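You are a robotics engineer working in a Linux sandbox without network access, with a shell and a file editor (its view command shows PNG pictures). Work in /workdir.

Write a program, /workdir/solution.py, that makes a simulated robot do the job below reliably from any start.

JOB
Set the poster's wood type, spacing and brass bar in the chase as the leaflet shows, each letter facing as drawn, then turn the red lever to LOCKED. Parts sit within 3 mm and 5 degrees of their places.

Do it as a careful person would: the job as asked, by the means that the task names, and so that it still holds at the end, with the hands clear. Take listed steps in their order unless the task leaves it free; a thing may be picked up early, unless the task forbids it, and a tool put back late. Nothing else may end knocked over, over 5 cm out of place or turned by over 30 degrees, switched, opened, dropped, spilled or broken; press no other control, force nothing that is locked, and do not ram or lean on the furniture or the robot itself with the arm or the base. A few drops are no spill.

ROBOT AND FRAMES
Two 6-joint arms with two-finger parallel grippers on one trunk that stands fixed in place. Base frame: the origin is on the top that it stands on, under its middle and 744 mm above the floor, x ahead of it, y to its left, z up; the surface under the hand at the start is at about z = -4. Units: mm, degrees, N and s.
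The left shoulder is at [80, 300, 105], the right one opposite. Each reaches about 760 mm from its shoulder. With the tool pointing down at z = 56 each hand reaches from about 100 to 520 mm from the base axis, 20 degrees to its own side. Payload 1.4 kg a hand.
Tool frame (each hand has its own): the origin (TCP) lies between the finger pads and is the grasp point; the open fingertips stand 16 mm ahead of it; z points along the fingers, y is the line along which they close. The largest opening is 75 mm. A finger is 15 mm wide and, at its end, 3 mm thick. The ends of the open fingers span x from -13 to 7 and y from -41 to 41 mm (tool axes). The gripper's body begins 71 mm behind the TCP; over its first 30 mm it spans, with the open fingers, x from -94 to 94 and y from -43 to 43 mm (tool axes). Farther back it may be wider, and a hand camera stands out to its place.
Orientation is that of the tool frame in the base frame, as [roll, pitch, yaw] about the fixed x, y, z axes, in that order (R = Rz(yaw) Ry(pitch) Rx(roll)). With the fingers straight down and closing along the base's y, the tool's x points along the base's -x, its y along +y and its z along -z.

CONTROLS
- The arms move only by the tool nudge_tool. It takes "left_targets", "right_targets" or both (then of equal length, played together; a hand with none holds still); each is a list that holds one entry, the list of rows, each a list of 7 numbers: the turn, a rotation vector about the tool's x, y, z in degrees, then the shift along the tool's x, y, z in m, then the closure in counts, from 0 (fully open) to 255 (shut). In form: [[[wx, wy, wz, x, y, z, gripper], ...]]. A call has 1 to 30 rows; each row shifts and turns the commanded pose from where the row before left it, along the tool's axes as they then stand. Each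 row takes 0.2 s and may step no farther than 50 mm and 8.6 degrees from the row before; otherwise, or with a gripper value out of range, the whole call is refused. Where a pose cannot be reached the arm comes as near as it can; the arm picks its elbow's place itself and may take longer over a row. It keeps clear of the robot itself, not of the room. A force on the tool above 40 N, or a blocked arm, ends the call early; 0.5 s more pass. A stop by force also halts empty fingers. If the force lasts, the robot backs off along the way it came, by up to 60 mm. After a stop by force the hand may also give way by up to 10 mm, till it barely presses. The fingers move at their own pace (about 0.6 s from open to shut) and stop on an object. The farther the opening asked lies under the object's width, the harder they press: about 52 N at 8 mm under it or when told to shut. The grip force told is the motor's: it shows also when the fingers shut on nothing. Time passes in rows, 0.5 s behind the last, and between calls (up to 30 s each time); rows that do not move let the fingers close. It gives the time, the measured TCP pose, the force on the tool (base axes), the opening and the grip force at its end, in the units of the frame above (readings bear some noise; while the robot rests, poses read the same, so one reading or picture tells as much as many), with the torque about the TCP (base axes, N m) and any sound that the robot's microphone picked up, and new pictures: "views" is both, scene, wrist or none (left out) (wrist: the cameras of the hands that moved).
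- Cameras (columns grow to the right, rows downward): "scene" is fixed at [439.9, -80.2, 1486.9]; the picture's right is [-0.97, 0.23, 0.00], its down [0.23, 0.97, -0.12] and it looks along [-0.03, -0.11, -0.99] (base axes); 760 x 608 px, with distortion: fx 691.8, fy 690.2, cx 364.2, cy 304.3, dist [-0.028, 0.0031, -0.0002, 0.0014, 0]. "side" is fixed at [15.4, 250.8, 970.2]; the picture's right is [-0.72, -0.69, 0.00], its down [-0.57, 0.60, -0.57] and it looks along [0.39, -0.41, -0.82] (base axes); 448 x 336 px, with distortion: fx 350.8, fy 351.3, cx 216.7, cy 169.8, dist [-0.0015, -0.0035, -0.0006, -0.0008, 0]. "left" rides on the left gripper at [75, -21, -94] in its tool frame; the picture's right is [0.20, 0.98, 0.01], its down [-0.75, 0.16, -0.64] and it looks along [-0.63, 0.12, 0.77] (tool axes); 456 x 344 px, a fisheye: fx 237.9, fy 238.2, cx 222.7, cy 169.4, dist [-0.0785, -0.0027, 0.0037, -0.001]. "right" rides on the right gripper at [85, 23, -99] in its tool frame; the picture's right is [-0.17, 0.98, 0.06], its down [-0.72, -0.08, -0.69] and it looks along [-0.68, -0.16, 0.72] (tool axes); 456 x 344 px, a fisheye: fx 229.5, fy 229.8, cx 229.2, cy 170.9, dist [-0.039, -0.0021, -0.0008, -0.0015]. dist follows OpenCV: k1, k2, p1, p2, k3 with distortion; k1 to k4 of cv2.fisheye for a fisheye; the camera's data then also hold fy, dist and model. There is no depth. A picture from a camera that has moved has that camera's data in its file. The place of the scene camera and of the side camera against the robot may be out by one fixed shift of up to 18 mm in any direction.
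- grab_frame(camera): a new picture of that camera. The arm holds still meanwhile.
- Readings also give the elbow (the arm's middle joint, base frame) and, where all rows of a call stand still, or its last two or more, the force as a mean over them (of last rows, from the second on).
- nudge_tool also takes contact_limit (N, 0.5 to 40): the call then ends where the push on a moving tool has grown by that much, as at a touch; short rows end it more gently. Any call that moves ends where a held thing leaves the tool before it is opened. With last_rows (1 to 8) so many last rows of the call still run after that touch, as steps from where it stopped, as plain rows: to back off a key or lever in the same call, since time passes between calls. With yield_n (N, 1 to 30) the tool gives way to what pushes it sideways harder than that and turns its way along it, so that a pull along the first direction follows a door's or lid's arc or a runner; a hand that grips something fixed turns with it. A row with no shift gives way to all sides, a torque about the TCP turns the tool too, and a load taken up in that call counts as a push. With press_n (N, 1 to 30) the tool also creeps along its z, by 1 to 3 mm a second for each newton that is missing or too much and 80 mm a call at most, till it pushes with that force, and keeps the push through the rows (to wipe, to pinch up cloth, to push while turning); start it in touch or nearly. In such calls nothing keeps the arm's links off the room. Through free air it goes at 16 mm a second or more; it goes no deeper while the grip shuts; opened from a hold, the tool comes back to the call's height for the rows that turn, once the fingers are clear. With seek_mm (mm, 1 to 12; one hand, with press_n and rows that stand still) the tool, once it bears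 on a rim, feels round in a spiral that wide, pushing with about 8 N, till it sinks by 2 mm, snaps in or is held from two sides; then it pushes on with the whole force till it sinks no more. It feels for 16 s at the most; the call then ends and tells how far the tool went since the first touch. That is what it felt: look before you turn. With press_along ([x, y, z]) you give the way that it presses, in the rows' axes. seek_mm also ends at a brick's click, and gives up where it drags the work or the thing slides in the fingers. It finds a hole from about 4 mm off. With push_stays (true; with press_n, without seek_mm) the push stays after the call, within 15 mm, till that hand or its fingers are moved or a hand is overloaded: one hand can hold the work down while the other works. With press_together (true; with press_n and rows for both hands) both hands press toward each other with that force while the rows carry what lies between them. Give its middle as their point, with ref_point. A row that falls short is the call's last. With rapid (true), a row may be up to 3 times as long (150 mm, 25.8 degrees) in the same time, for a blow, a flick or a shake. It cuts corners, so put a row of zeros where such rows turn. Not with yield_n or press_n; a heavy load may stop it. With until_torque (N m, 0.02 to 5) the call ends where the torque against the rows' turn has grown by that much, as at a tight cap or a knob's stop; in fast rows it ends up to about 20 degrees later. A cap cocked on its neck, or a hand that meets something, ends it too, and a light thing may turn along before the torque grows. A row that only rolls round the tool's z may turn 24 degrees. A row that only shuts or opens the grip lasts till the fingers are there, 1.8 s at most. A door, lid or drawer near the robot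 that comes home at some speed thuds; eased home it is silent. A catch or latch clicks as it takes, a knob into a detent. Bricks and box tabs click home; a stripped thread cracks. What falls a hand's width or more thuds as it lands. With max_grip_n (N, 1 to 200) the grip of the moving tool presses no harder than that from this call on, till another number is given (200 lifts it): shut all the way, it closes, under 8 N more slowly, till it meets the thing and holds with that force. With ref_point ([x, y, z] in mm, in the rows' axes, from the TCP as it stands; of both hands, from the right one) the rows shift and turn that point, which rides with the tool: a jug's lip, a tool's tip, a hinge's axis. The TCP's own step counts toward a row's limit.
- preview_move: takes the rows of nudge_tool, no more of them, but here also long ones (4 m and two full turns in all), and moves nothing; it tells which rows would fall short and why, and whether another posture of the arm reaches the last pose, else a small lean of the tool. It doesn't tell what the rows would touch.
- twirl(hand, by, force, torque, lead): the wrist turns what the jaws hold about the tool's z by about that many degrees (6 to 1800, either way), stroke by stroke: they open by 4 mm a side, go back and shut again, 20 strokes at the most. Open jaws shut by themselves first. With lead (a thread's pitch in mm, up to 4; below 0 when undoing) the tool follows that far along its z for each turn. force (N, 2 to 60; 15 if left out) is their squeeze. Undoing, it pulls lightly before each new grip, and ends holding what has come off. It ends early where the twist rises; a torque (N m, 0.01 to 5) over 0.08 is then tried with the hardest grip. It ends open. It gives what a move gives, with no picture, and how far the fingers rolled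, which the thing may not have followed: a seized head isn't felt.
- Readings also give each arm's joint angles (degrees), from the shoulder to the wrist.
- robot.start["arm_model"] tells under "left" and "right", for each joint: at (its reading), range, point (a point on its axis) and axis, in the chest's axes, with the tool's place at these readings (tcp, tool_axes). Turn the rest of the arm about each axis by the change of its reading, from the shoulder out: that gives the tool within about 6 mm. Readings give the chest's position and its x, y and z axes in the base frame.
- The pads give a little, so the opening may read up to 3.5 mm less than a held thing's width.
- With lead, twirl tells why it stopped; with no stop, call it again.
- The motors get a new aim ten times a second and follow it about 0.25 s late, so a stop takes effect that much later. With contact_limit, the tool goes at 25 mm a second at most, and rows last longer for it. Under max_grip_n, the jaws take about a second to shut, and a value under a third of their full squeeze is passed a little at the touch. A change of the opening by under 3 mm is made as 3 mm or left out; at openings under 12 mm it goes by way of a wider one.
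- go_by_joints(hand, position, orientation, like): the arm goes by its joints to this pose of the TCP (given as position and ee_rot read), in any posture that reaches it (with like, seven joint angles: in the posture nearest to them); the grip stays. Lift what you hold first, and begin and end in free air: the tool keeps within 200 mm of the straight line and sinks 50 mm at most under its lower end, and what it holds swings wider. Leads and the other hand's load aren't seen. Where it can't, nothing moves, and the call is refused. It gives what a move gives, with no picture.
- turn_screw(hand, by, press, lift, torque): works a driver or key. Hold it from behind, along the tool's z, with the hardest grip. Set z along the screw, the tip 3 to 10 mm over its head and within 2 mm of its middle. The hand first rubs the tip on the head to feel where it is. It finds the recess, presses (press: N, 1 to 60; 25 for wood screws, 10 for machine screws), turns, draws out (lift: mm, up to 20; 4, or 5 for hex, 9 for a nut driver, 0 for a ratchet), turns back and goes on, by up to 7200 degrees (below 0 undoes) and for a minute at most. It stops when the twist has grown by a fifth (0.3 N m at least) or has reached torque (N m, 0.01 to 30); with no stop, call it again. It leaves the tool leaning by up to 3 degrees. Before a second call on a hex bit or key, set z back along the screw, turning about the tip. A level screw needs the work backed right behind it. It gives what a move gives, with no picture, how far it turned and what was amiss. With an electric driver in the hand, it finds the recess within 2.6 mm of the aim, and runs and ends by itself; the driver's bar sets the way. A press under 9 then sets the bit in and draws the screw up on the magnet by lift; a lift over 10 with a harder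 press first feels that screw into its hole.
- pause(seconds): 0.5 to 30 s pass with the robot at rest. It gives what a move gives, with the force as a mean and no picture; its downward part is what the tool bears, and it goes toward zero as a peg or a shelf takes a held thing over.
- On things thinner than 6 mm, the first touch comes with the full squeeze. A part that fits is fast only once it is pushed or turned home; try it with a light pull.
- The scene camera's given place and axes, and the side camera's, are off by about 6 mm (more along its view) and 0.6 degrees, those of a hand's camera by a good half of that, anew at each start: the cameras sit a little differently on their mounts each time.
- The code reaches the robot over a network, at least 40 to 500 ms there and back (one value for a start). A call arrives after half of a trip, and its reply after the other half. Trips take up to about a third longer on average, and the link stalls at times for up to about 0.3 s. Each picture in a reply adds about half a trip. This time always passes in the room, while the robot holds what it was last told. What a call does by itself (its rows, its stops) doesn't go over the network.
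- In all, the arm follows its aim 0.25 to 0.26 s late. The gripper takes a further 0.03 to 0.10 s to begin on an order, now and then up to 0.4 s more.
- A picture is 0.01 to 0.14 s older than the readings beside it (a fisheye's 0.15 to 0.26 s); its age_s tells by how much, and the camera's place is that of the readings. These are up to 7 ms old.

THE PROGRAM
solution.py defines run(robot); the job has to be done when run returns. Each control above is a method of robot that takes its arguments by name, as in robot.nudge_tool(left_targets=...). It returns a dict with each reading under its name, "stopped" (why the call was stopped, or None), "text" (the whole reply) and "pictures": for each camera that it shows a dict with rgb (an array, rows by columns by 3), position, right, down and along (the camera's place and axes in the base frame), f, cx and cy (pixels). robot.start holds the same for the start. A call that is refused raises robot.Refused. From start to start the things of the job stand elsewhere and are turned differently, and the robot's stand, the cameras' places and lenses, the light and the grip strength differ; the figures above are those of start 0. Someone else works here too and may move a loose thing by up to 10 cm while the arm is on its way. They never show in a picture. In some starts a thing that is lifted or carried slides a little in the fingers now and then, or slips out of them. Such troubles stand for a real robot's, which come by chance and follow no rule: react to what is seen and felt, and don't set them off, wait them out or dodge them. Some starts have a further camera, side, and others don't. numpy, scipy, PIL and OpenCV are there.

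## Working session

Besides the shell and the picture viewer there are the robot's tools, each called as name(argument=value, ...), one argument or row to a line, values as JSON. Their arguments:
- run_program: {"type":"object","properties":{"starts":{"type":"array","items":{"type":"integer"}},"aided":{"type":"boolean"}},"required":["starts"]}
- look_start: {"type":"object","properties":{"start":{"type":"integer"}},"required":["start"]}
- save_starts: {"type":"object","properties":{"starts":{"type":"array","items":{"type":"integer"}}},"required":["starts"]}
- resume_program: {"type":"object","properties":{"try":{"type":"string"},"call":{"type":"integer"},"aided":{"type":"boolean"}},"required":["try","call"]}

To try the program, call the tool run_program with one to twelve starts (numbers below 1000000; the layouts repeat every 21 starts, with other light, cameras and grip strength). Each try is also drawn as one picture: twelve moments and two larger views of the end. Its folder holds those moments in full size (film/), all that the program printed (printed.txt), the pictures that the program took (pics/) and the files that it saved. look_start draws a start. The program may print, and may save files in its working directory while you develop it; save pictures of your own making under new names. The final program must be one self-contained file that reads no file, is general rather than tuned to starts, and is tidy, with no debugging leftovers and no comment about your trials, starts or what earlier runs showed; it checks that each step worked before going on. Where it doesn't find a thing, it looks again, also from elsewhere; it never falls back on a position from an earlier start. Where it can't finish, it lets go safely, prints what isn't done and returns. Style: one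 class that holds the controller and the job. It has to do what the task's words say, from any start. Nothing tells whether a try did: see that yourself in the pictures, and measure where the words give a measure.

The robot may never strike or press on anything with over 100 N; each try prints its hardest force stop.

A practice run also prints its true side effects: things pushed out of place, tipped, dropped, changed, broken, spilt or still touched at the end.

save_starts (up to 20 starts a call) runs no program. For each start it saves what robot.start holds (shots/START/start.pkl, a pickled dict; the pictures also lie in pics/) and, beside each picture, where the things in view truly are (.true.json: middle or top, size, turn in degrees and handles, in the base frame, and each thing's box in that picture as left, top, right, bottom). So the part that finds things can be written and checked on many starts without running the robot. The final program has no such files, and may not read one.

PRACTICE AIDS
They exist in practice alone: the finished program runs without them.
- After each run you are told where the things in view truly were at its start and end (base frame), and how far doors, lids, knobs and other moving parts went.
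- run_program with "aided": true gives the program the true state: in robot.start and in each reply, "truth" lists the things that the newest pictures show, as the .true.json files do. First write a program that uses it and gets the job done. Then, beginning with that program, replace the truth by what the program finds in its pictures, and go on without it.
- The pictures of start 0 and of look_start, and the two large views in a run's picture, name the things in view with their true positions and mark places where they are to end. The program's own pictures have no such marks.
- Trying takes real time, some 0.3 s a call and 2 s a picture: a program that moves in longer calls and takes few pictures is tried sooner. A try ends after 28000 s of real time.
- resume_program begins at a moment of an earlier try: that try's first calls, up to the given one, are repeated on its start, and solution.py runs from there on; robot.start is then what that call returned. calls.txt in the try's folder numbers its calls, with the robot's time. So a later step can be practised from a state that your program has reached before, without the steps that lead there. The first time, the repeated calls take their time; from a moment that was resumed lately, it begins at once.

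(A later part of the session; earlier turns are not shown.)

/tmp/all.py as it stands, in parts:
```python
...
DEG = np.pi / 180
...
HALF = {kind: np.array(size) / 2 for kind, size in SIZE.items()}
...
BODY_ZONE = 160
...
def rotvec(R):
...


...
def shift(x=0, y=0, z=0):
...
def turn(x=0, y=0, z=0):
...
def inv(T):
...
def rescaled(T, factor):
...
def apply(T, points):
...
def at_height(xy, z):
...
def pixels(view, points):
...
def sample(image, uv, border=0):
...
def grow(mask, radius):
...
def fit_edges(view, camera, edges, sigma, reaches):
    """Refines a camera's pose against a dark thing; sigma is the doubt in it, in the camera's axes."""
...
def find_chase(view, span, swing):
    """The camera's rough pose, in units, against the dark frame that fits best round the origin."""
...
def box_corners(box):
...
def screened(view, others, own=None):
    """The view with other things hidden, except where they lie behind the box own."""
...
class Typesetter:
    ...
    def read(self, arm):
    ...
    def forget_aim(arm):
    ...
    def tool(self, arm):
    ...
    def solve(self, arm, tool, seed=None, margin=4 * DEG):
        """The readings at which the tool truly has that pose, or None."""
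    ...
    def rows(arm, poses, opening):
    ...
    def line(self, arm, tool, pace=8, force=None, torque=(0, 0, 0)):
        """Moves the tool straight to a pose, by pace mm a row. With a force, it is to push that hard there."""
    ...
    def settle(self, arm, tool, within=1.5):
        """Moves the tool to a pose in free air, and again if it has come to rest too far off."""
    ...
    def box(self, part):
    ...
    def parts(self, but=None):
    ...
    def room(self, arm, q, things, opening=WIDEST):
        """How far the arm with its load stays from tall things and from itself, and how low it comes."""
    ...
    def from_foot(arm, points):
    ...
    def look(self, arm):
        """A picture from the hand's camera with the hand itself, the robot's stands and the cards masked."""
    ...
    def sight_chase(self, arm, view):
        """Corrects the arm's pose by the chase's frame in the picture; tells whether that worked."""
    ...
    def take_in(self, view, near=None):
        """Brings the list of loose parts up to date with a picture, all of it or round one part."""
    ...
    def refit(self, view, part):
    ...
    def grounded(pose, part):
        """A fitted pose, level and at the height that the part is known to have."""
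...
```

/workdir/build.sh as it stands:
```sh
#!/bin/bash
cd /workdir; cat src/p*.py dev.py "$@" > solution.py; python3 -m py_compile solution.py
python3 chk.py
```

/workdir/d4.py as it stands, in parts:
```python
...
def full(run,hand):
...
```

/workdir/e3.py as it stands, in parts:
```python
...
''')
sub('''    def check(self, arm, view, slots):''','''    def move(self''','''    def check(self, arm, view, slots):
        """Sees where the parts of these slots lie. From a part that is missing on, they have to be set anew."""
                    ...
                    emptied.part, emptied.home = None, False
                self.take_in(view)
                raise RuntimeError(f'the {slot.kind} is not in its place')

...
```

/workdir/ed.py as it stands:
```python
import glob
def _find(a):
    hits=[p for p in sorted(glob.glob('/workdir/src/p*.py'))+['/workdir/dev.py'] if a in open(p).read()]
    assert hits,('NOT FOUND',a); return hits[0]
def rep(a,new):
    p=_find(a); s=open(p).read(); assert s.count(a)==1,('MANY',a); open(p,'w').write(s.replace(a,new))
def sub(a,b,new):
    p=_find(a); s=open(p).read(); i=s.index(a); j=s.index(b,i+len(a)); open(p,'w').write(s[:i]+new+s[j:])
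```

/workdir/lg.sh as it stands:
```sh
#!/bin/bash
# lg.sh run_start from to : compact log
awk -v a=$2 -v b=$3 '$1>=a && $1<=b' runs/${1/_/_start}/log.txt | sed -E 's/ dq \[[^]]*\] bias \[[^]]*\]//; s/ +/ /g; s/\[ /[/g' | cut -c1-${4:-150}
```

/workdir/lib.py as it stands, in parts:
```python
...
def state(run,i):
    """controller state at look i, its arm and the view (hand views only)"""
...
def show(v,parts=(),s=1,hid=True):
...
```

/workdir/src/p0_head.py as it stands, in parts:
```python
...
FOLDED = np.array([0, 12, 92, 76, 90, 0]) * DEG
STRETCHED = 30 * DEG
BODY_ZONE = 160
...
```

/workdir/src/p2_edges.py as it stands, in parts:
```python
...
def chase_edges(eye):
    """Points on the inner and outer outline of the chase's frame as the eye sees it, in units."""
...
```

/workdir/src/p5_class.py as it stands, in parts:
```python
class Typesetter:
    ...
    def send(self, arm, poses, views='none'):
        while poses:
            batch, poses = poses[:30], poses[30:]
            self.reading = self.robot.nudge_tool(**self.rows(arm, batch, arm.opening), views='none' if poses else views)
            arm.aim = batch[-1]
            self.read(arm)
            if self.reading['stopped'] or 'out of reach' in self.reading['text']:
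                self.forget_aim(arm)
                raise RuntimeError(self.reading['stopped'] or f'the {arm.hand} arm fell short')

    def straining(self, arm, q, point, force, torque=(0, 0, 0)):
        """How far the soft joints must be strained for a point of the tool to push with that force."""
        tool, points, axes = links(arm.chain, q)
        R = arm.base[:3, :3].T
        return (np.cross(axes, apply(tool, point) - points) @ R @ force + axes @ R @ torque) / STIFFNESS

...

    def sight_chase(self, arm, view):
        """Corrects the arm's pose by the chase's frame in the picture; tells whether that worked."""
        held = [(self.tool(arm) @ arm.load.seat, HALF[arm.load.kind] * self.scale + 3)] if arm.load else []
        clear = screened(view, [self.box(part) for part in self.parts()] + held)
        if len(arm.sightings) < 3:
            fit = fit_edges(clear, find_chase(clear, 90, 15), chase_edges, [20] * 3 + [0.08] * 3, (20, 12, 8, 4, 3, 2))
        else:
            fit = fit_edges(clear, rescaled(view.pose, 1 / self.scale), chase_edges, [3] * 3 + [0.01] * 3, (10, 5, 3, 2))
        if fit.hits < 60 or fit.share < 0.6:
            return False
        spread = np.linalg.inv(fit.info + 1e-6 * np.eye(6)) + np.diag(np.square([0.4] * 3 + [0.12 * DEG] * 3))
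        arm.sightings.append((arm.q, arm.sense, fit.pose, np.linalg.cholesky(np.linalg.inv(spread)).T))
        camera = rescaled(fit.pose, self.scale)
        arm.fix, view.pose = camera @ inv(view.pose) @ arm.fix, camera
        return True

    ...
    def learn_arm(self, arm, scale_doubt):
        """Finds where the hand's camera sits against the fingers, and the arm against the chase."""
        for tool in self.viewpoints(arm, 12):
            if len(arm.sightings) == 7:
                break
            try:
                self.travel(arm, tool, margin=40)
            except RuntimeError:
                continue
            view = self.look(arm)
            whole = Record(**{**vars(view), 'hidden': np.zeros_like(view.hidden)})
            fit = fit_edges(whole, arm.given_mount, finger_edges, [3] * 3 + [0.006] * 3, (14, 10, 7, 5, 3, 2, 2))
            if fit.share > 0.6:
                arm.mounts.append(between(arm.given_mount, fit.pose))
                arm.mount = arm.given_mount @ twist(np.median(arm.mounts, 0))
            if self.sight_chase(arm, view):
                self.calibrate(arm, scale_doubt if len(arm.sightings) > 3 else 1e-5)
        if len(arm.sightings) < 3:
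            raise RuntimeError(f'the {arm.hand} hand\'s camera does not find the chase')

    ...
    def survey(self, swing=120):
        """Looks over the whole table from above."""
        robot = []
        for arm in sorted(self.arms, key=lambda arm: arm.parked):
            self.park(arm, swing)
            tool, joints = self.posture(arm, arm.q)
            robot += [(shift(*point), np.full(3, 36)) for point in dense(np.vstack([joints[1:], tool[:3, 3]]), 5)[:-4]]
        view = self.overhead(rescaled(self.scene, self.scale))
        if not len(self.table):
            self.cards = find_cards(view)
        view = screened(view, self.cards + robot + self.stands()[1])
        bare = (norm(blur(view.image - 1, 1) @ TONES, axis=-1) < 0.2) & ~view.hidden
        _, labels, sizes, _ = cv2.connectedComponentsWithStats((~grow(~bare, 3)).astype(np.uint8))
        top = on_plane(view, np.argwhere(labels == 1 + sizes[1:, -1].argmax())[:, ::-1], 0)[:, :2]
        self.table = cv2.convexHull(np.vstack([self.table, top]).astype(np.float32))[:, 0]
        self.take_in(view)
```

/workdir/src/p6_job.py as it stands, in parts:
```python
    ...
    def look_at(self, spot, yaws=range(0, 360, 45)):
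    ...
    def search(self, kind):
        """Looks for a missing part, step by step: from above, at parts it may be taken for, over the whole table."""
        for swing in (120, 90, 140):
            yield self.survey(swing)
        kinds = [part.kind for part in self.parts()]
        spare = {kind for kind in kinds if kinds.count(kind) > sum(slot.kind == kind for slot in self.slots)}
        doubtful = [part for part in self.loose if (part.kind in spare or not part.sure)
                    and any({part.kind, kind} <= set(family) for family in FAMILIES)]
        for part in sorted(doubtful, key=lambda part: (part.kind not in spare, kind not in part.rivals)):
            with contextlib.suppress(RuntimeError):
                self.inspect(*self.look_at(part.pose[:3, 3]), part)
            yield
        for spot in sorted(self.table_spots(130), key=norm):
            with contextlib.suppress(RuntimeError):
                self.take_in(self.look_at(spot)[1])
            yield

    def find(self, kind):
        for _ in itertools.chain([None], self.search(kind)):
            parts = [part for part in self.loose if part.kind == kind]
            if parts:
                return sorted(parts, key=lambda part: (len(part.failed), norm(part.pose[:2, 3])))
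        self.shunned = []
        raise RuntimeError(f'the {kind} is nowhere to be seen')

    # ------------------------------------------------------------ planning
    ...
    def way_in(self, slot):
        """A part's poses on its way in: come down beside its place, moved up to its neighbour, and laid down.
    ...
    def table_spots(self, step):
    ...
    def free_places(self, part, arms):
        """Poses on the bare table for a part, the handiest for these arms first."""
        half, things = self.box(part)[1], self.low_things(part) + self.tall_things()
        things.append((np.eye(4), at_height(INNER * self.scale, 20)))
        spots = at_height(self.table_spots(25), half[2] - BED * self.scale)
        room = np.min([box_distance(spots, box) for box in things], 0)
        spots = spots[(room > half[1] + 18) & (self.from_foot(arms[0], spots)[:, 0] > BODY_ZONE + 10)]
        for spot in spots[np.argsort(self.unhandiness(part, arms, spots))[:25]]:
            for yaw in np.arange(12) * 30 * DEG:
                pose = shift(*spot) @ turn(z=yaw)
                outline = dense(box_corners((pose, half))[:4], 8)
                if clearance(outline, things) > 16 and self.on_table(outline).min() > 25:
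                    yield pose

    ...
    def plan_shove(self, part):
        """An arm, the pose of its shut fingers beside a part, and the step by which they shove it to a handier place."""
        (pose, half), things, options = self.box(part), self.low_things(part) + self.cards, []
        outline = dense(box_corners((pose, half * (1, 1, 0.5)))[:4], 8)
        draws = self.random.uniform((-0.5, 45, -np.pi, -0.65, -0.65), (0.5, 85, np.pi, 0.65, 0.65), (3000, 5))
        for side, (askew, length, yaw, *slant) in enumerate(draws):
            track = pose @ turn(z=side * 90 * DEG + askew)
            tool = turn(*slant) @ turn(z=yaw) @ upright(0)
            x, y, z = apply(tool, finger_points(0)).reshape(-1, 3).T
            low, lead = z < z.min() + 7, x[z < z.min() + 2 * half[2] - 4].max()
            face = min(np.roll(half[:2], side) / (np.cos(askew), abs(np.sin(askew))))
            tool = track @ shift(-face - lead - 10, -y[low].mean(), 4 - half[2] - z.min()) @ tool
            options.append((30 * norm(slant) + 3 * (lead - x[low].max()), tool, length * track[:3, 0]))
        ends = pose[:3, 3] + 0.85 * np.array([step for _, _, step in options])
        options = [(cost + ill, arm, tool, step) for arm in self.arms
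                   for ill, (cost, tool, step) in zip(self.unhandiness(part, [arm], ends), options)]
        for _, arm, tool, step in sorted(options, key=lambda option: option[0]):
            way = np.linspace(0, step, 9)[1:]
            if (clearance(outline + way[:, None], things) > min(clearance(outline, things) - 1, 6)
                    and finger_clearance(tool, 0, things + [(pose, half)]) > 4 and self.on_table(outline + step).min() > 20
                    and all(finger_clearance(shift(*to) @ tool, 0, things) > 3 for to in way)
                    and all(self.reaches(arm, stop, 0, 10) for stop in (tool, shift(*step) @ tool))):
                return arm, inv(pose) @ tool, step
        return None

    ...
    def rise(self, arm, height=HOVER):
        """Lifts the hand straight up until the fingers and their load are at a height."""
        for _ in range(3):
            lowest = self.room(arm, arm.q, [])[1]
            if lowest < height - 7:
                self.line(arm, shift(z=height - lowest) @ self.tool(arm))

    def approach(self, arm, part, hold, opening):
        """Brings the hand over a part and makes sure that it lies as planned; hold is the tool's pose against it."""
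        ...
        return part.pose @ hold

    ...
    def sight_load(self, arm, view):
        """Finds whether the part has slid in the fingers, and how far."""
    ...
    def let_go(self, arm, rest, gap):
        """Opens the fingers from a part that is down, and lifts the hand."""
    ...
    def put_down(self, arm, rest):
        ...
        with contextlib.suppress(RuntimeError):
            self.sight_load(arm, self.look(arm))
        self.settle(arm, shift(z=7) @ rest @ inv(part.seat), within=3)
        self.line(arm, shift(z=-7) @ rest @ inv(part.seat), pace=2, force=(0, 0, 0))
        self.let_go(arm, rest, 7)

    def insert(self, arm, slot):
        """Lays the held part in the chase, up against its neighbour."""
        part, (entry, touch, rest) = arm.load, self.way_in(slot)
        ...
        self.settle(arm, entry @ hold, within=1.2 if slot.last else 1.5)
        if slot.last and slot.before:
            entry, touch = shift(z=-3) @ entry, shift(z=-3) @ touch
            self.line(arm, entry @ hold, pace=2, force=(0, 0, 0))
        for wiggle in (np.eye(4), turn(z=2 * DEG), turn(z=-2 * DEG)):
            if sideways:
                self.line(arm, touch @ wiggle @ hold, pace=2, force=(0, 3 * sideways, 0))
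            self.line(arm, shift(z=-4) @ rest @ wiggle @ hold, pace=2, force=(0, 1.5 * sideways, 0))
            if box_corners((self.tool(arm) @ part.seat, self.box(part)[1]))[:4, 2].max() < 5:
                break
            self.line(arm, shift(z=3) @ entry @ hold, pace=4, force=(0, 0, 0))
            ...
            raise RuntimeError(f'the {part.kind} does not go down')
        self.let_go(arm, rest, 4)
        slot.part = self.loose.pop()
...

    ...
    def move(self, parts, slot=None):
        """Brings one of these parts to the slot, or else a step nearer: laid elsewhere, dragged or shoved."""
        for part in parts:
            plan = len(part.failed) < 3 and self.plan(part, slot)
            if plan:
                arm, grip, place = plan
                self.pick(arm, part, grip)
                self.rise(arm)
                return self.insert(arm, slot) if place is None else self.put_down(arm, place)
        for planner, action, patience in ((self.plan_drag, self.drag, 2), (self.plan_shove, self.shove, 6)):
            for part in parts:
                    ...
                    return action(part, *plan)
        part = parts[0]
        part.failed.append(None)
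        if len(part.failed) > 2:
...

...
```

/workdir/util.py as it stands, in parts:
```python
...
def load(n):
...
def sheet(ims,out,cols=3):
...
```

```bash
cd /workdir && ./lg.sh 019_6 474 474; ./lg.sh 019_6 655 655;  ./lg.sh 019_6 663 663; ./lg.sh 019_6 680 690 | grep -v "mv"; grep " cal " runs/019_start6/log.txt | awk '$4==7' | sed -E 's/ +/ /g'; ./lg.sh 019_27 470 481 | grep -v take_in;  ./lg.sh 019_27 507 514; cat vw.py
```

```text
474 mv l 2 T (-73.9 68.3 61.7 y-89.4 t19.2) [0. 0. 0.01] e79 w 44.9 [-1.8, 3.1, -1.8] 
474 look 54 left
474 edges chase_edges 120 0.90 [1.79 4.4 -4.69] [1.06 0.37 0.53]
474 LOAD wide [-0.35 -0.01 0.29] [0.01 -1.91 -0. ] mis 0.32 hue 0.00 shown 0.67 BAD w -0.6
655 mv r 2 T (-1.5 -174.5 63.1 y-119.9 t0.1) [0. -0.1 -0.3] e120 w 62.6 [0.0, 0.4, 1.2] 
655 look 72 right
655 edges chase_edges 71 0.97 [0.38 1.48 -3.66] [0.16 0.25 0.13]
655 refit Y [3.29 -2.18 4.64] [-0.79 -0.8 1.07] mis 0.03 hue 0.03 shown 1.00 ok
655 take_in 4 gone new
655 INSPECT Y (1.9 -173.8 6.6 y60.8 t0.0) fix [1.86 0.97 -0.89]
663 mv r 2 T (-73.8 -45.9 67.2 y89.4 t0.3) [-0.57 -0.74 -0.63] e121 w 44.7 [1.3, -0.3, 0.6] 
663 look 73 right
663 edges chase_edges 117 0.93 [0.15 10.86 -4.56] [2.37 -0.66 -0.15]
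663 LOAD Y [-0.37 0.4 -0.15] [-0.32 0.76 -0.57] mis 0.10 hue 0.08 shown 0.91 ok w -0.8
685 look 74 right
685 LOAD Y [-0.44 0.16 -0.7 ] [-0.18 -1.03 -0.14] mis 0.04 hue 0.04 shown 0.92 ok w -0.8
689 DOWN Y [2.04 -2.6 1.44] [-0.53 -0.76 -0.03]
26 cal right 7 [-7.7 -6.27 -1.08] [-0.31 -0.81 1.16 -0.01 -0.02 0.34 -3.86 1.9 0.57 0.07 -0.32 -0.11] 1.1377
50 cal left 7 [ 0.33 0.76 -4.76] [ 0.85 -0.7 0.57 0.02 -0.27 0.08 -0.71 -2.01 2.24 -0.03 -0.15 0.11] 1.1365
470 mv l 3 (-126.9 396.9 15.1 y72.9 t20.1) [-1.2 1.02 -2.28] e145 w 61.6 [-0.1, 0.2, 1.2] 
471 mv l 1 (-126.1 396.5 17.8 y73.0 t19.9) [-0.26 0.94 0.41] e145 w 61.6 [-0.8, -0.7, -1.8] 
472 mv l 3 T (-125.4 396.3 18.6 y73.3 t19.9) [0.61 -0.5 0.84] e145 w 45.1 [-0.7, 0.1, -0.5] 
473 mv l 7 (-125.1 397.1 66.2 y73.6 t20.1) [0.4 1.11 -0.6 ] e135 w 45.1 [-0.5, 1.6, -3.0] 
475 mv l 24 (-71.4 21.7 63.5 y-89.0 t19.0) [1.26 2.32 -3.08] e60 w 45.1 [-1.0, 3.2, -1.4] 
476 mv l 2 T (-71.1 20.6 63.0 y-89.2 t19.1) [0.23 -1.07 -0.52] e59 w 45.1 [-1.7, 4.5, -1.6] 
476 look 54 left
476 edges chase_edges 90 0.88 [5.26 14.19 -16.26] [0.14 0.39 0.44]
476 LOAD wide [1.52 0.32 -1.55] [0.06 -5.15 -0.07] mis 0.03 hue 0.00 shown 0.72 ok w -0.3
477 mv l 13 (7.7 54.0 68.3 y-91.7 t21.1) [-19.3 -7.25 9.83] e52 w 45.1 [-6.3, 3.7, 0.6] 
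478 mv l 4 (7.9 54.4 68.1 y-91.8 t21.3) [-21.68 -8.71 9.58] e53 w 45.1 [-2.4, -3.0, 8.0] 
479 mv l 4 (8.1 54.3 68.2 y-91.7 t21.4) [-21.46 -8.81 9.6 ] e52 w 45.1 [-7.4, 2.5, 2.7] 
480 mv l 4 (8.1 54.5 68.4 y-91.7 t21.6) [-21.46 -8.61 9.84] e53 w 45.1 [-3.7, -1.7, 6.0] 
481 mv l 4 (8.3 54.4 67.9 y-91.7 t21.7) [-21.34 -8.69 9.36] e53 w 45.1 [-5.2, 0.0, 6.0] 
481 TROUBLE something is in the left hand's way
507 mv r 2 T (14.2 140.0 65.0 y89.8 t0.6) [-0.01 0.11 -0.08] e65 w 45.1 [-3.0, -2.1, -1.9] 
507 look 57 right
507 edges chase_edges 101 0.99 [-0.08 -0.32 0.17] [0.33 -0.21 0.05]
507 LOAD wide [-3.02 0.25 0.25] [-0. 1.42 0. ] mis 0.02 hue 1.33 shown 0.66 BAD w -0.3
508 mv r 10 (29.3 66.1 55.1 y89.9 t0.7) [-0.21 1.76 -2.28] e84 w 45.1 [2.6, 1.8, -0.8] 
509 mv r 1 (29.8 63.5 57.6 y90.0 t0.5) [0.2 -0.61 0.26] e84 w 45.1 [2.8, 1.3, -1.1] 
510 mv r 3 (30.3 64.4 40.5 y90.0 t0.8) [-0.08 1.33 0.47] e87 w 45.1 [-1.6, -1.8, 0.9] 
511 mv r 2 T (30.4 64.2 40.3 y90.0 t0.8) [0.77 0.07 3.31] e87 w 45.1 [0.1, 1.4, 4.3] 
512 mv r 4 T (32.1 54.6 40.1 y90.1 t1.1) [0.63 7.58 3.4 ] e88 w 45.1 [2.1, 4.0, 1.7] 
513 mv r 9 T (33.0 55.6 35.6 y90.0 t1.2) [1.25 5.31 16.48] e89 w 45.1 [0.6, 3.9, 11.0] 
514 mv r 6 T (31.4 63.8 46.9 y90.2 t1.3) [1.61 -0.04 6.9 ] e86 w 45.1 [-2.1, -1.9, -2.7] 
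from lib import *
import sys
ims=[]
for a in sys.argv[1:]:
    if '_' in a: run=a.replace('_','_start'); V=runlog(run)[2]; continue
    i=min(range(len(V)),key=lambda k:abs(V[k][0]-int(a))); d,arm,v=state(run,i)
    if arm is None:
        v=d.overhead(rescaled(d.scene,d.scale)); d2=state(run,min(i+1,len(V)-1))[0]; ims.append(show(v,d2.parts())); continue
    if norm(d.tool(arm)[:2,3])<130: d.sight_chase(arm,v)
    ps=d.parts()+([Record(kind=arm.load.kind,pose=d.tool(arm)@arm.load.seat)] if arm.load else [])
    ps=[p for p in ps if norm((p.pose-d.tool(arm))[:2,3])<90]
    ims.append(text(show(v,ps,hid=False)[20:250,80:380].copy(),V[i][0]))
sheet(ims,'v/a.png',min(4,len(ims)))
```

```bash
cd /workdir && export OMP_NUM_THREADS=1; sed -n 1,62p src/p2_edges.py; cat > g8.py <<'E'
from lib import *
ims=[]
for run,i in (('019_start6',54),('019_start6',73),('019_start27',54)):
    d,arm,v=state(run,i); im=show(v,[],1,False); 
    E=chase_edges(v.pose[:3,3]/d.scale)[0]*d.scale
    for p in pixels(v,E): cv2.circle(im,tuple(int(round(x)) for x in p),0,(0,255,0),-1)
    d.sight_chase(arm,v)
    for p in pixels(v,E): cv2.circle(im,tuple(int(round(x)) for x in p),0,(255,0,0),-1)
    ims.append(im[:290])
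sheet(ims,'v/a.png',3)
E
python3 g8.py
```

```text
# ------------------------------------------------- dark edges: chase, fingers


def find_edges(view, T, P, along, outward, reach):
    """The dark-to-light edges near the projected points: pixels, normals, found, in sight."""
    u = project(view.lens, apply(T, P))
    t = project(view.lens, apply(T, P + 0.1 * along)) - u
    t /= norm(t, axis=1)[:, None] + 1e-12
    n = np.c_[-t[:, 1], t[:, 0]]
    n *= np.sign((n * (project(view.lens, apply(T, P + 0.1 * outward)) - u)).sum(1))[:, None]
    s = np.arange(-reach - 4, reach + 4.01, 0.5)
    line = u[:, None] + n[:, None] * s[None, :, None]
    profile = sum(sample(view.gray, line + k * t[:, None]) for k in (-1, 0, 1)) / 3
    hidden = maximum_filter1d(sample(view.hidden.astype(np.float32), line, 1) > 0, 11, axis=1)
    slope = 2 * gaussian_filter1d(profile, 1.6, axis=1, order=1)
    score = np.where(hidden | (np.roll(profile, 6, axis=1) > 0.5), 0, slope)
    score[:, :7] = score[:, -7:] = 0
    i, row = np.clip(score.argmax(1), 1, len(s) - 2), np.arange(len(u))
    a, b, c = slope[row, i - 1], slope[row, i], slope[row, i + 1]
    offset = s[i] + 0.25 * (a - c) / np.minimum(a - 2 * b + c, -1e-9)
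    in_sight = ~hidden[:, len(s) // 2]
    found = in_sight & (score[row, i] > 0.035) & (b >= a) & (b >= c)
    return u + n * np.where(found, offset + EDGE_BIAS, 0)[:, None], n, found, in_sight


def pose_jacobian(lens, T, P):
    """Pixels of a thing's points, and how they go with its shift and turn in its own axes."""
    Q = apply(T, P)
    u = project(lens, Q)
    A = np.stack([(project(lens, Q + 0.01 * T[:3, k]) - u) / 0.01 for k in range(3)], -1)
    return u, np.concatenate([A, np.cross(P[:, None], A)], -1)


def fit_edges(view, camera, edges, sigma, reaches):
    """Refines a camera's pose against a dark thing; sigma is the doubt in it, in the camera's axes."""
    x, prior, to_camera = np.zeros(6), np.diag(1 / np.square(sigma)), inv(camera)
    for reach in reaches:
        P, along, outward = edges((camera @ inv(twist(x)))[:3, 3])
        P, along, outward = apply(to_camera, P), along @ camera[:3, :3], outward @ camera[:3, :3]
        seen, n, found, in_sight = find_edges(view, twist(x), P, along, outward, reach)
        for spread in (reach / 2, reach / 4, reach / 6, reach / 6):
            u, J = pose_jacobian(view.lens, twist(x), P)
            J, miss = np.einsum('ni,nij->nj', n, J), ((u - seen) * n).sum(1)
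            weight = found / (spread ** 2 + miss ** 2)
            info = J.T @ (J * weight[:, None])
            x -= np.linalg.solve(info + prior, J.T @ (weight * miss) + prior @ x)
    hits = (found & (np.abs(miss) < 0.7)).sum()
    return Record(pose=camera @ inv(twist(x)), info=info, hits=hits, share=hits / max(in_sight.sum(), 1))


def chase_edges(eye):
    """Points on the inner and outer outline of the chase's frame as the eye sees it, in units."""
    P, along, outward = [], [], []
    for side, outer in itertools.product(range(4), (0, 1)):
        n, t, sense = NORMALS[side], NORMALS[(side + 1) % 4], 2 * outer - 1
        away, length = np.roll(INNER + outer * WALL, side)
        face_shows = (eye @ n - away) * sense > 0
        for k in np.linspace(-0.9, 0.9, int(length / 2.5)):
            labelled = side == 2 and abs(k) > 0.22 and not face_shows
            if not labelled:
                P.append(n * away + t * length * k + [0, 0, WALL_FOOT * outer if face_shows else WALL_TOP])
                along.append(t)
```

View /workdir/v/a.png

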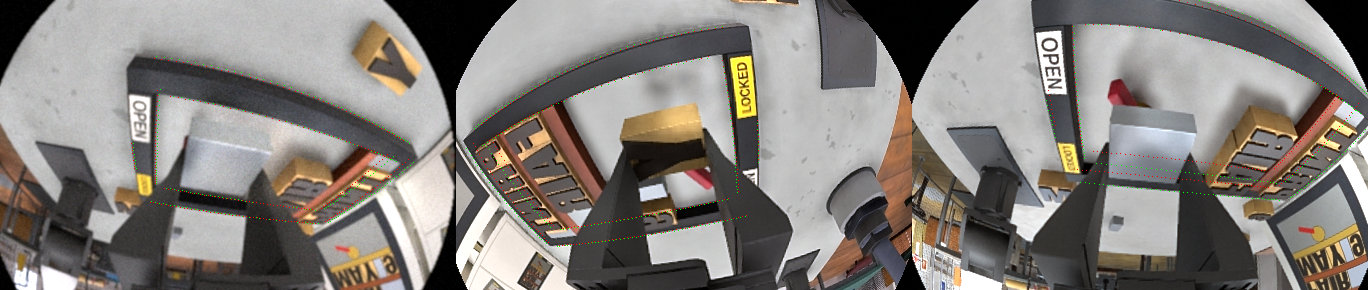

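```bash
cd /workdir && export OMP_NUM_THREADS=1; cat > g9.py <<'E'
from lib import *
import re
from multiprocessing import Pool
cv2.setNumThreads(1)
PR=[(3,.01,(10,5,3,2)),(1,.004,(10,5,3,2)),(.5,.002,(8,5,3,2,2)),(.25,.001,(8,5,3,2,2)),(.12,.0006,(8,5,3,2,2)),(.06,.0003,(8,5,3,2,2))]
def work(run):
    L=open(f'runs/{run}/log.txt').read().split('\n'); out=[]
    for n,l in enumerate(L):
        m=re.search(r'look (\d+) (left|right)',l)
        if not m or 'chase_edges' not in L[n+1] or ' LOAD' not in L[n+2]: continue
        e=next((x for x in L[n:] if ' DOWN' in x or 'TROUBLE' in x),'')
        down=np.array(list(map(float,re.search(r'\[(.*?)\]',e).group(1).split()))) if 'DOWN' in e else np.full(3,np.nan)
        i=int(m.group(1)); d,arm,v=state(run,i); T=d.tool(arm)
        held=[(T@arm.load.seat,HALF[arm.load.kind]*d.scale+3)]; clear=screened(v,[d.box(p) for p in d.parts()]+held)
        slot=[s for s in d.slots if not s.part][0]; at=d.way_in(slot)[2][:3,3]; r=[]
        for a,b,reach in PR:
            f=fit_edges(clear,rescaled(v.pose,1/d.scale),chase_edges,[a]*3+[b]*3,reach); fix=rescaled(f.pose,d.scale)@inv(v.pose)
            r.append([*(apply(fix,at)-at),*(rotvec(fix[:3,:3])/DEG),f.share,f.hits])
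        out.append((run,i,arm.load.kind,down,np.array(r),slot.side))
    return out
if __name__=='__main__':
    R=sum(Pool(2).map(work,[r[5:] for r in sorted(glob.glob('runs/01[59]*'))]),[]); pickle.dump(R,open('g9.pkl','wb'))
    D=np.array([r[3] for r in R]); A=np.array([r[4] for r in R]); ok=np.isfinite(D[:,0])&np.array([r[2] in 'TNRPFAYM9' for r in R]); print(len(R),ok.sum())
    side=np.array([r[5] for r in R])
    for k,p in enumerate(PR+['none']):
        a=A[:,k] if k<len(PR) else A[:,0]*0
        z=D[:,2]+a[:,2]-A[:,0,2]; y=-D[:,0]+a[:,1]-A[:,0,1]; y=y-side*np.nanmean((y*side)[ok])
        print(p,'z mean %.2f sd %.2f | y mean %.2f sd %.2f'%(z[ok].mean(),z[ok].std(),y[ok].mean(),y[ok].std()),'max',np.abs(a[:,:6]).max(0),'share',np.percentile(a[:,6],(0,5,50)))
E
time python3 g9.py
```

```text
269 153
(3, 0.01, (10, 5, 3, 2)) z mean -1.83 sd 1.64 | y mean 0.04 sd 1.34 max [ 7.1  10.28 23.44  2.46  0.97  0.77] share [0.61 0.79 0.99]
(1, 0.004, (10, 5, 3, 2)) z mean -2.02 sd 1.34 | y mean 0.04 sd 1.32 max [2.71 2.97 2.37 0.54 0.57 0.58] share [0.63 0.79 0.99]
(0.5, 0.002, (8, 5, 3, 2, 2)) z mean -2.08 sd 1.31 | y mean 0.03 sd 1.33 max [2.65 2.84 2.13 0.36 0.41 0.31] share [0.62 0.77 0.99]
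(0.25, 0.001, (8, 5, 3, 2, 2)) z mean -2.15 sd 1.29 | y mean 0.07 sd 1.31 max [2.08 2.6  1.58 0.26 0.3  0.21] share [0.6  0.73 0.98]
(0.12, 0.0006, (8, 5, 3, 2, 2)) z mean -2.24 sd 1.30 | y mean 0.09 sd 1.33 max [1.69 2.11 1.08 0.3  0.29 0.14] share [0.09 0.64 0.95]
(0.06, 0.0003, (8, 5, 3, 2, 2)) z mean -2.31 sd 1.30 | y mean 0.12 sd 1.44 max [0.56 0.86 0.62 0.15 0.09 0.06] share [0.   0.14 0.77]
none z mean -2.40 sd 1.32 | y mean 0.10 sd 1.51 max [0. 0. 0. 0. 0. 0.] share [0. 0. 0.]
real	0m24.211s
user	0m40.422s
sys	0m0.515s
```

```bash
cd /workdir && export OMP_NUM_THREADS=1; ./lg.sh 019_27 515 520; ./lg.sh 019_27 541 553 | grep -v edges; python3 vw.py 019_27 460 507 541 552
```

```text
515 mv r 4 T (32.2 50.3 40.1 y91.6 t1.5) [1.29 2.64 3.36] e89 w 45.1 [1.8, 3.4, 1.3] 
516 mv r 9 T (32.5 49.5 37.7 y91.6 t1.8) [0.8 -0.75 18.52] e90 w 45.1 [2.1, 3.7, 13.2] 
517 mv r 6 T (28.9 62.9 39.3 y90.2 t0.7) [-0.87 -1.05 -0.66] e87 w 45.1 [-2.4, -2.4, -1.1] 
518 mv r 4 T (32.0 56.6 36.4 y88.7 t0.9) [0.86 8.92 -0.26] e88 w 45.1 [0.0, 3.8, -1.0] 
519 mv r 9 T (32.5 57.6 34.2 y88.6 t1.3) [1.53 5.89 15.06] e89 w 45.1 [1.1, 4.2, 10.7] 
520 mv r 6 T (30.8 61.0 43.6 y89.6 t1.1) [0.06 -1.49 3.62] e87 w 45.1 [-0.6, -0.8, -2.2] 
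520 TROUBLE the wide does not go down
541 mv r 2 T (15.1 136.6 64.5 y90.1 t0.2) [-0.67 1.23 0.22] e65 w 45.1 [-1.6, -1.4, -2.1] 
541 look 60 right
541 LOAD wide [-1.14 0.22 0.03] [0.01 -0.13 0. ] mis 0.02 hue 1.33 shown 0.67 BAD w -0.3
542 mv r 10 (28.4 64.7 55.1 y90.1 t0.4) [-0.03 1.2 -1.7 ] e83 w 45.1 [3.1, 1.8, -1.0] 
543 mv r 1 (29.8 63.3 55.0 y89.8 t0.1) [0.18 1.58 -1.84] e84 w 45.1 [2.7, 4.1, 0.0] 
544 mv r 2 (29.2 62.5 40.2 y89.8 t0.3) [-0.35 0.76 0.81] e87 w 45.1 [0.0, 0.0, -0.2] 
545 mv r 2 T (29.0 61.8 36.7 y89.8 t0.2) [-0.55 0.06 0.26] e87 w 45.1 [0.1, 0.1, -0.1] 
546 mv r 4 T (30.7 55.1 36.8 y89.9 t0.7) [-1.54 11.44 0.55] e89 w 45.1 [0.5, 4.3, -1.3] 
547 mv r 9 T (32.0 56.5 19.3 y90.2 t0.7) [1.18 7.09 0.66] e91 w 45.1 [1.5, 1.9, 2.4] 
547 DOWN wide [-1.14 2.58 -3.56] [0.68 0.11 0.18]
548 mv r 1 T (32.2 57.1 19.2 y90.2 t0.7) [0.19 0.6 -0.08] e91 w 45.1 [2.3, 1.7, 0.6] 
549 mv r 3 T (31.6 55.9 19.4 y90.3 t0.6) [-0.49 -0.52 0.16] e91 w 53.9 [-0.1, 0.7, 0.2] 
550 mv r 6 (30.6 54.7 68.2 y90.1 t0.8) [-0.91 -1.24 2.31] e84 w 53.9 [0.1, 0.3, -1.7] 
551 mv r 2 T (31.8 54.5 69.8 y90.2 t1.0) [1.05 -0.07 1.56] e83 w 75.0 [-0.3, 0.0, -0.8] 
551 look 61 right
551 refit wide [5.16 -1.72 0.03] [0.01 -0.02 -0.08] mis 0.09 hue 0.00 shown 0.40 ok
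553 mv r 6 (-0.5 -66.5 66.0 y90.0 t0.9) [1.55 1.92 2.51] e110 w 0.0 [-1.7, 0.5, -0.3] 
```

View /workdir/v/a.png

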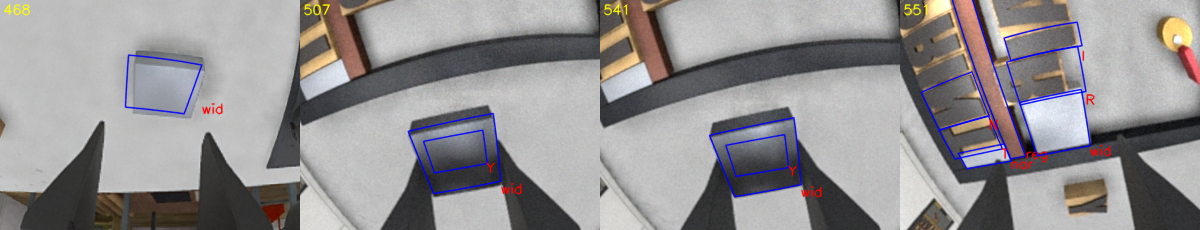

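```bash
cd /workdir && export OMP_NUM_THREADS=1; for a in "019_10 100 101" "019_31 108 109" "019_31 231 234" "019_31 291 293" "019_4 333 335"; do ./lg.sh $a 330 | grep " mv " | cut -c1-330; echo; done; ./lg.sh 019_21 212 214; ./lg.sh 019_31 440 452 | grep -v "edges\|take_in"; python3 vw.py 019_21 214 019_31 222 308 446
```

```text
101 mv l 12 (-163.6 59.0 65.3 y49.9 t18.6) [5. 1.78 2.02] e137 w 58.0 [2.3, 0.0, -0.4] left hand out of reach, approached as far as the arm can: row 12 (row 12: the arm would meet the robot's body; short by 4.0 mm and 1.0 degrees)

109 mv l 13 (-166.0 52.2 66.5 y50.1 t31.8) [5.53 2.09 1.02] e135 w 57.8 [0.4, -0.7, 0.9] left hand out of reach, approached as far as the arm can: row 13 (row 13: the arm would meet the robot's body; short by 6.0 mm and 1.0 degrees)

234 mv l 21 (-175.1 -12.0 63.0 y37.4 t27.5) [4.53 2.97 0.28] e139 w 58.5 [-0.8, 1.2, 1.6] left hand out of reach, approached as far as the arm can: row 21 (row 21: the arm would meet the robot's body; short by 4.0 mm and 1.0 degrees)

291 mv r 2 T (-178.4 -23.9 63.5 y126.4 t35.9) [-2.22 0.1 -0.42] e70 w 49.0 [-0.6, -1.9, -0.3] 
292 mv r 4 (-180.4 -22.5 41.4 y126.8 t36.0) [1.95 -0.49 0.92] e75 w 49.0 [-0.3, 0.1, 0.8] 
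293 mv r 3 (-180.1 -22.0 34.3 y126.9 t35.9) [2.45 0.01 11.81] e75 w 49.0 [0.4, 0.2, 1.2] right hand out of reach, approached as far as the arm can: row 2 (row 2: the arm would meet the robot's body; short by 5.0 mm and 0.0 degrees)

333 mv r 22 (-195.5 46.5 61.3 y-10.7 t27.5) [2.2 -4.72 -1. ] e137 w 61.0 [-0.4, -0.8, 1.1] 
334 mv r 2 T (-195.7 46.6 61.2 y-10.6 t27.5) [-0.19 0.1 -0.1 ] e137 w 61.0 [-0.1, -0.5, 0.9] 
335 mv r 4 (-193.0 47.8 53.5 y-10.7 t27.8) [5.03 -3.59 15.24] e138 w 61.0 [-0.6, 0.3, 1.9] right hand out of reach, approached as far as the arm can: row 2 (row 2: the arm would meet the robot's body; short by 4.0 mm and 0.0 degrees)

212 mv r 3 T (90.7 -70.8 34.3 y90.6 t28.3) [0.65 -0.36 1.08] e89 w 53.8 [1.0, 0.2, 0.1] 
213 mv r 5 (90.9 -70.4 67.1 y90.6 t28.4) [0.16 -0.6 -0.48] e83 w 53.8 [-1.2, 0.3, -1.4] 
214 mv r 2 T (91.3 -71.5 69.7 y90.7 t28.0) [0.4 -0.44 2.61] e83 w 74.9 [1.1, -0.6, -0.7] 
214 look 37 right
214 edges chase_edges 171 0.86 [2.34 -1.35 -0.89] [-0.27 -0.19 0.07]
214 refit P [3.54 0.39 0.27] [-0.16 -0.01 -10.99] mis 0.62 hue 0.50 shown 0.78 BAD
214 take_in 13 gone new
214 TROUBLE the P is not in its place
440 mv l 2 T (-199.6 -58.9 64.7 y-37.0 t0.7) [-0.48 -0.05 -0.5 ] e136 w 48.6 [0.7, -1.1, 0.4] 
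440 look 25 left
440 refit N [-0.23 -4.37 -5.64] [-0.2 0.83 0.94] mis 0.04 hue 0.11 shown 1.00 ok
440 INSPECT N (-198.1 -59.2 6.2 y53.4 t0.0) fix [-3.21 2.86 5.55]
441 mv l 5 (-199.7 -59.3 39.3 y-37.1 t0.4) [-1.36 0.59 0.15] e141 w 48.6 [-0.6, 0.2, 1.6] 
442 mv l 3 (-199.1 -59.3 20.6 y-36.9 t0.5) [-1.62 0.01 -0.56] e144 w 48.6 [-0.8, 0.0, 1.4] 
443 mv l 3 T (-198.9 -59.3 20.3 y-36.9 t0.6) [0.3 0.12 -0.29] e144 w 32.6 [0.8, -0.7, 2.8] 
444 mv l 6 (-199.9 -58.1 66.6 y-37.2 t0.3) [-0.79 1.3 -1.21] e135 w 32.6 [-0.4, -0.1, -0.8] 
446 mv l 12 (-49.1 -175.9 61.8 y-89.5 t0.7) [1.26 -1.16 -0.47] e97 w 32.6 [-0.7, 0.6, -1.2] 
447 mv l 2 T (-49.0 -175.9 61.6 y-89.5 t0.7) [0.1 0.01 -0.2 ] e97 w 32.6 [-1.5, 2.0, -0.9] 
447 look 26 left
447 LOAD N [0.18 1.57 3.76] [2.54 0.56 0.28] mis 0.04 hue 0.06 shown 0.88 ok w -0.6
448 mv l 5 (-49.6 -174.7 37.4 y-89.9 t2.1) [0.42 0.86 13.88] e104 w 32.6 [-1.5, -2.8, 11.3] 
449 mv l 2 (-49.5 -174.6 37.3 y-89.9 t2.2) [0.42 0.85 13.77] e105 w 32.6 [-0.4, -2.5, 12.4] 
450 mv l 2 (-49.6 -174.7 37.1 y-89.9 t2.3) [0.48 0.9 13.57] e105 w 32.6 [-1.8, -1.1, 13.0] 
451 mv l 2 (-49.5 -174.5 37.0 y-89.9 t2.2) [0.42 0.95 13.47] e105 w 32.6 [-2.8, 0.2, 12.9] 
452 mv l 2 (-49.5 -174.5 36.9 y-89.9 t2.2) [0.43 0.93 13.37] e105 w 32.6 [-2.9, 1.6, 12.7] 
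452 TROUBLE something is in the left hand's way
```

View /workdir/v/a.png

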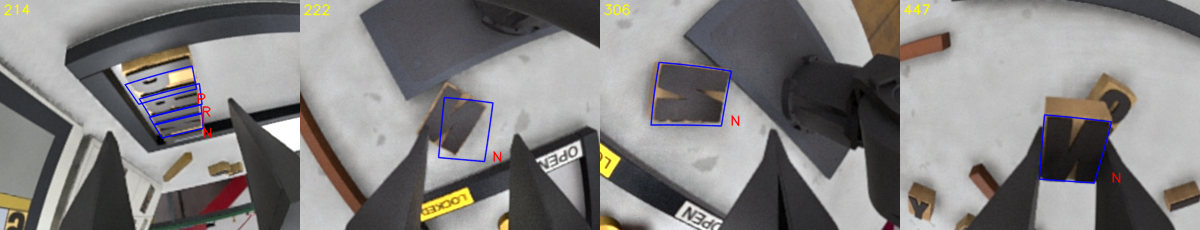

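```bash
cd /workdir && export OMP_NUM_THREADS=1; for a in "019_26 494 503" "019_26 644 655" "019_4 533 541"; do ./lg.sh $a 170 | grep " mv .*left the\|take_in\|PLAN" ; echo; done
cat > e4.py <<'E'
from ed import *
rep('STRETCHED = 30 * DEG','STRETCHED = 36 * DEG')
sub('''        while poses:
            batch''','''    def straining''','''        for k in range(0, len(poses), 30):
            self.reading = self.robot.nudge_tool(**self.rows(arm, poses[k:k + 30], arm.opening), views=views)
            arm.aim = poses[k:k + 30][-1]
            self.read(arm)
            if self.reading['stopped'] or 'out of reach' in self.reading['text']:
                self.forget_aim(arm)
                if self.reading['stopped'] or norm((poses[-1] - arm.aim)[:3, 3]) > 14:
                    raise RuntimeError(self.reading['stopped'] or f'the {arm.hand} arm fell short')
                return

''')
rep('''        if len(arm.sightings) < 3:
            fit = fit_edges(clear, find_chase(clear, 90, 15), chase_edges, [20] * 3 + [0.08] * 3, (20, 12, 8, 4, 3, 2))
        else:
            fit = fit_edges(clear, rescaled(view.pose, 1 / self.scale), chase_edges, [3] * 3 + [0.01] * 3, (10, 5, 3, 2))
''','''        if len(arm.sightings) < 3:
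            guess, doubt, reaches = find_chase(clear, 90, 15), 20, (20, 12, 8, 4, 3, 2)
        else:
            guess, reaches = rescaled(view.pose, 1 / self.scale), (9, 5, 3, 2, 2)
        fit = fit_edges(clear, guess, chase_edges, [doubt] * 3 + [doubt / 250] * 3, reaches)
''')
rep('def sight_chase(self, arm, view):','def sight_chase(self, arm, view, doubt=0.6):')
rep('''            if self.sight_chase(arm, view):
                self.calibrate''','''            if self.sight_chase(arm, view, 3):
                self.calibrate''')
sub('''        """Lifts the hand straight up''','''    def approach''','''        """Lifts the hand until the fingers and their load are at a height: straight up, where it can."""
        for _ in range(3):
            lowest = self.room(arm, arm.q, [])[1]
            if lowest < height - 7:
                tool = shift(z=height - lowest) @ self.tool(arm)
                out = arm.base[:3, :2] @ self.from_foot(arm, tool[:3, 3])[:2]
                ends = (shift(*aside * out / norm(out)) @ tool for aside in (0, -10, 10, -25, 25))
                self.line(arm, next((end for end in ends if self.solve(arm, shift(z=8) @ end, arm.q, 0) is not None), tool))

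''')
rep('''        self.shunned = []
        self.lines''','''        self.shunned = []
        self.places = np.zeros((0, 2))
        self.lines''')
rep('''        self.take_in(view)
''' .join(['''.astype(np.float32))[:, 0]
''','']),'''.astype(np.float32))[:, 0]
        spots = self.table_spots(25)
        unseen = sample(grow(view.hidden, 22).astype(np.float32), pixels(view, at_height(spots, 0))[None], 1)[0]
        self.places = spots[unseen == 0]
        self.take_in(view)
''')
rep('at_height(self.table_spots(25), half[2]','at_height(self.places, half[2]')
sub('''        with contextlib.suppress(RuntimeError):
            self.sight_load(arm, self.look(arm))''','''        self.line(arm, shift(z=-7)''','''        self.sight_load(arm, self.look(arm))
        try:
            self.settle(arm, shift(z=8) @ rest @ inv(part.seat), within=3)
        except RuntimeError:
            self.places = self.places[norm(self.places - rest[:2, 3], axis=1) > 70]
            raise
''')
sub('''        if slot.last and slot.before:
            entry, touch''','''        self.let_go(arm, rest, 4)''','''        if slot.last and slot.before:
            self.squeeze_in(arm, slot, shift(z=-6) @ entry, shift(z=-6) @ touch, rest)
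        else:
            if sideways:
                self.line(arm, touch @ hold, pace=2, force=(0, 3 * sideways, 0))
            self.line(arm, shift(z=-5) @ rest @ hold, pace=2, force=(0, 1.5 * sideways, 0))
        if self.height(arm) > (4.5 if slot.last else 7):
            raise RuntimeError(f'the {part.kind} does not go down')
''')
rep('''    def insert(self, arm, slot):''','''    def height(self, arm):
        """How far the highest corner of the load's foot is over the bed."""
        return box_corners((self.tool(arm) @ arm.load.seat, self.box(arm.load)[1]))[:4, 2].max()

    def squeeze_in(self, arm, slot, entry, touch, rest):
        """Slides a line's last piece off the top of the wall into the gap, with a wiggle if it hangs."""
        hold = inv(arm.load.seat)
        for push, wiggle in ((3, (0,)), (4, (2, -2, 0)), (5, (-3, 3, 0))):
            self.line(arm, entry @ hold, pace=3, force=(0, 0, 0))
            for angle in wiggle:
                self.line(arm, touch @ turn(z=angle * DEG) @ hold, pace=2, force=(0, push * slot.side, 0))
            self.line(arm, shift(z=-5) @ rest @ hold, pace=2, force=(0, 2.5 * slot.side, 0))
            if self.height(arm) < 4.5:
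                return
            self.line(arm, shift(z=4) @ touch @ hold, force=(0, 0, 0))

    def insert(self, arm, slot):''')
sub('''    def check(self, arm, view, slots):''','''    def move(self''','''    def sight_slots(self, arm, view, slots):
        """Sees where the parts of these slots lie; gives the first slot whose part seems to be missing."""
        sighted, view.doubt = self.sight_chase(arm, view), 0.5
        for slot in slots:
            fit = self.refit(view, slot.part)
            if fit and fit.shown > 0.5 and fit.misfit < 0.3:
                slot.part.pose = self.grounded(fit.pose, slot.part)
            elif sighted and fit and fit.shown > 0.6 and fit.misfit > 0.6:
                return slot
        return None

    def check(self, arm, view, slots):
        """Makes sure of the parts in these slots. From one that is missing on, they have to be set anew."""
        missing = self.sight_slots(arm, view, slots)
        for yaws in ((0, 30, 60), (-45, -75, 180)):
            missing = missing and self.sight_slots(*self.look_at(missing.part.pose[:3, 3], yaws), [missing])
        if missing:
            slots = list(itertools.dropwhile(lambda slot: slot is not missing, slots))
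            self.loose += [slot.part for slot in slots[1:]]
            for slot in slots:
                slot.part, slot.home = None, False
            self.take_in(view)
            raise RuntimeError(f'the {missing.kind} is not in its place')

''')
sub('''        for planner, action, patience in''','''        part = parts[0]
''','''        for part in parts:
            means = [(self.plan_drag, self.drag), (self.plan_shove, self.shove)]
            cramped = any(norm(self.from_foot(arm, part.pose[:3, 3])[:2]) < BODY_ZONE for arm in self.arms)
            for planner, action in means[::-1] if (cramped + len(part.failed) // 2) % 2 else means:
                plan = planner(part)
                if plan:
                    return action(part, *plan)
''')
rep('''        for _, arm, tool, step in sorted(options, key=lambda option: option[0]):
            way''','''        for _, arm, tool, step in sorted(options, key=lambda option: option[0])[:3000]:
            way''')
E
python3 e4.py; ./build.sh
```

```text
496 mv r 6 (1.0 -172.2 68.5 y0.3 t0.3) [0.81 -0.19 0.42] e102 w 0.0 [1.1, 1.3, -0.1] stopped in row 6 (right hand): the held thing left the tool; the commanded pose is no
502 take_in 12 gone bar(43.5 332.0 1.9 y81.9 t0.0) Y(-251.7 210.4 5.9 y-154.9 t0.0) reglet(-100.0 -433.7 1.9 y112.5 t0.0) A(45.8 -280.9 5.9 y-70.9 t0.0) A(-77.3 389.2 5.9
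502 PLAN F (-2.1 -170.2 5.9 y3.7 t0.0) ('right', 0, 0, 0, '0.0', array([0.5 , 0. , 14.99]), False) 0.2s t 807.1

646 mv l 7 (-77.0 226.7 64.2 y-10.4 t0.7) [0.44 1.71 0.52] e125 w 0.0 [-0.7, 1.0, -0.9] stopped in row 7 (left hand): the held thing left the tool; the commanded pose is 
652 take_in 8 gone bar(43.5 332.0 1.9 y81.9 t0.0) Y(-251.7 210.4 5.9 y-154.9 t0.0) reglet(-100.0 -433.9 1.9 y112.5 t0.0) A(-77.4 389.2 5.9 y-168.2 t0.0) M(-34.8 -284.6 5.

535 mv r 31 (-166.1 -301.5 73.0 y19.2 t2.0) [-116.81 -338.14 12.58] e113 w 28.7 [-0.4, -0.2, -0.7] stopped in row 4 (right hand): the held thing left the tool; the comman
541 take_in 8 gone bar(131.9 -227.6 1.8 y99.6 t0.0) Y(-65.4 -131.8 5.7 y-81.5 t0.0) reglet(133.2 198.1 1.8 y80.5 t0.0) A(-197.2 -95.0 5.7 y19.8 t0.0) M(21.3 -171.2 5.7 y1

find_parts undefined {'DEBUG'}
turn_lever undefined {'say'}
work undefined {'say'}
```

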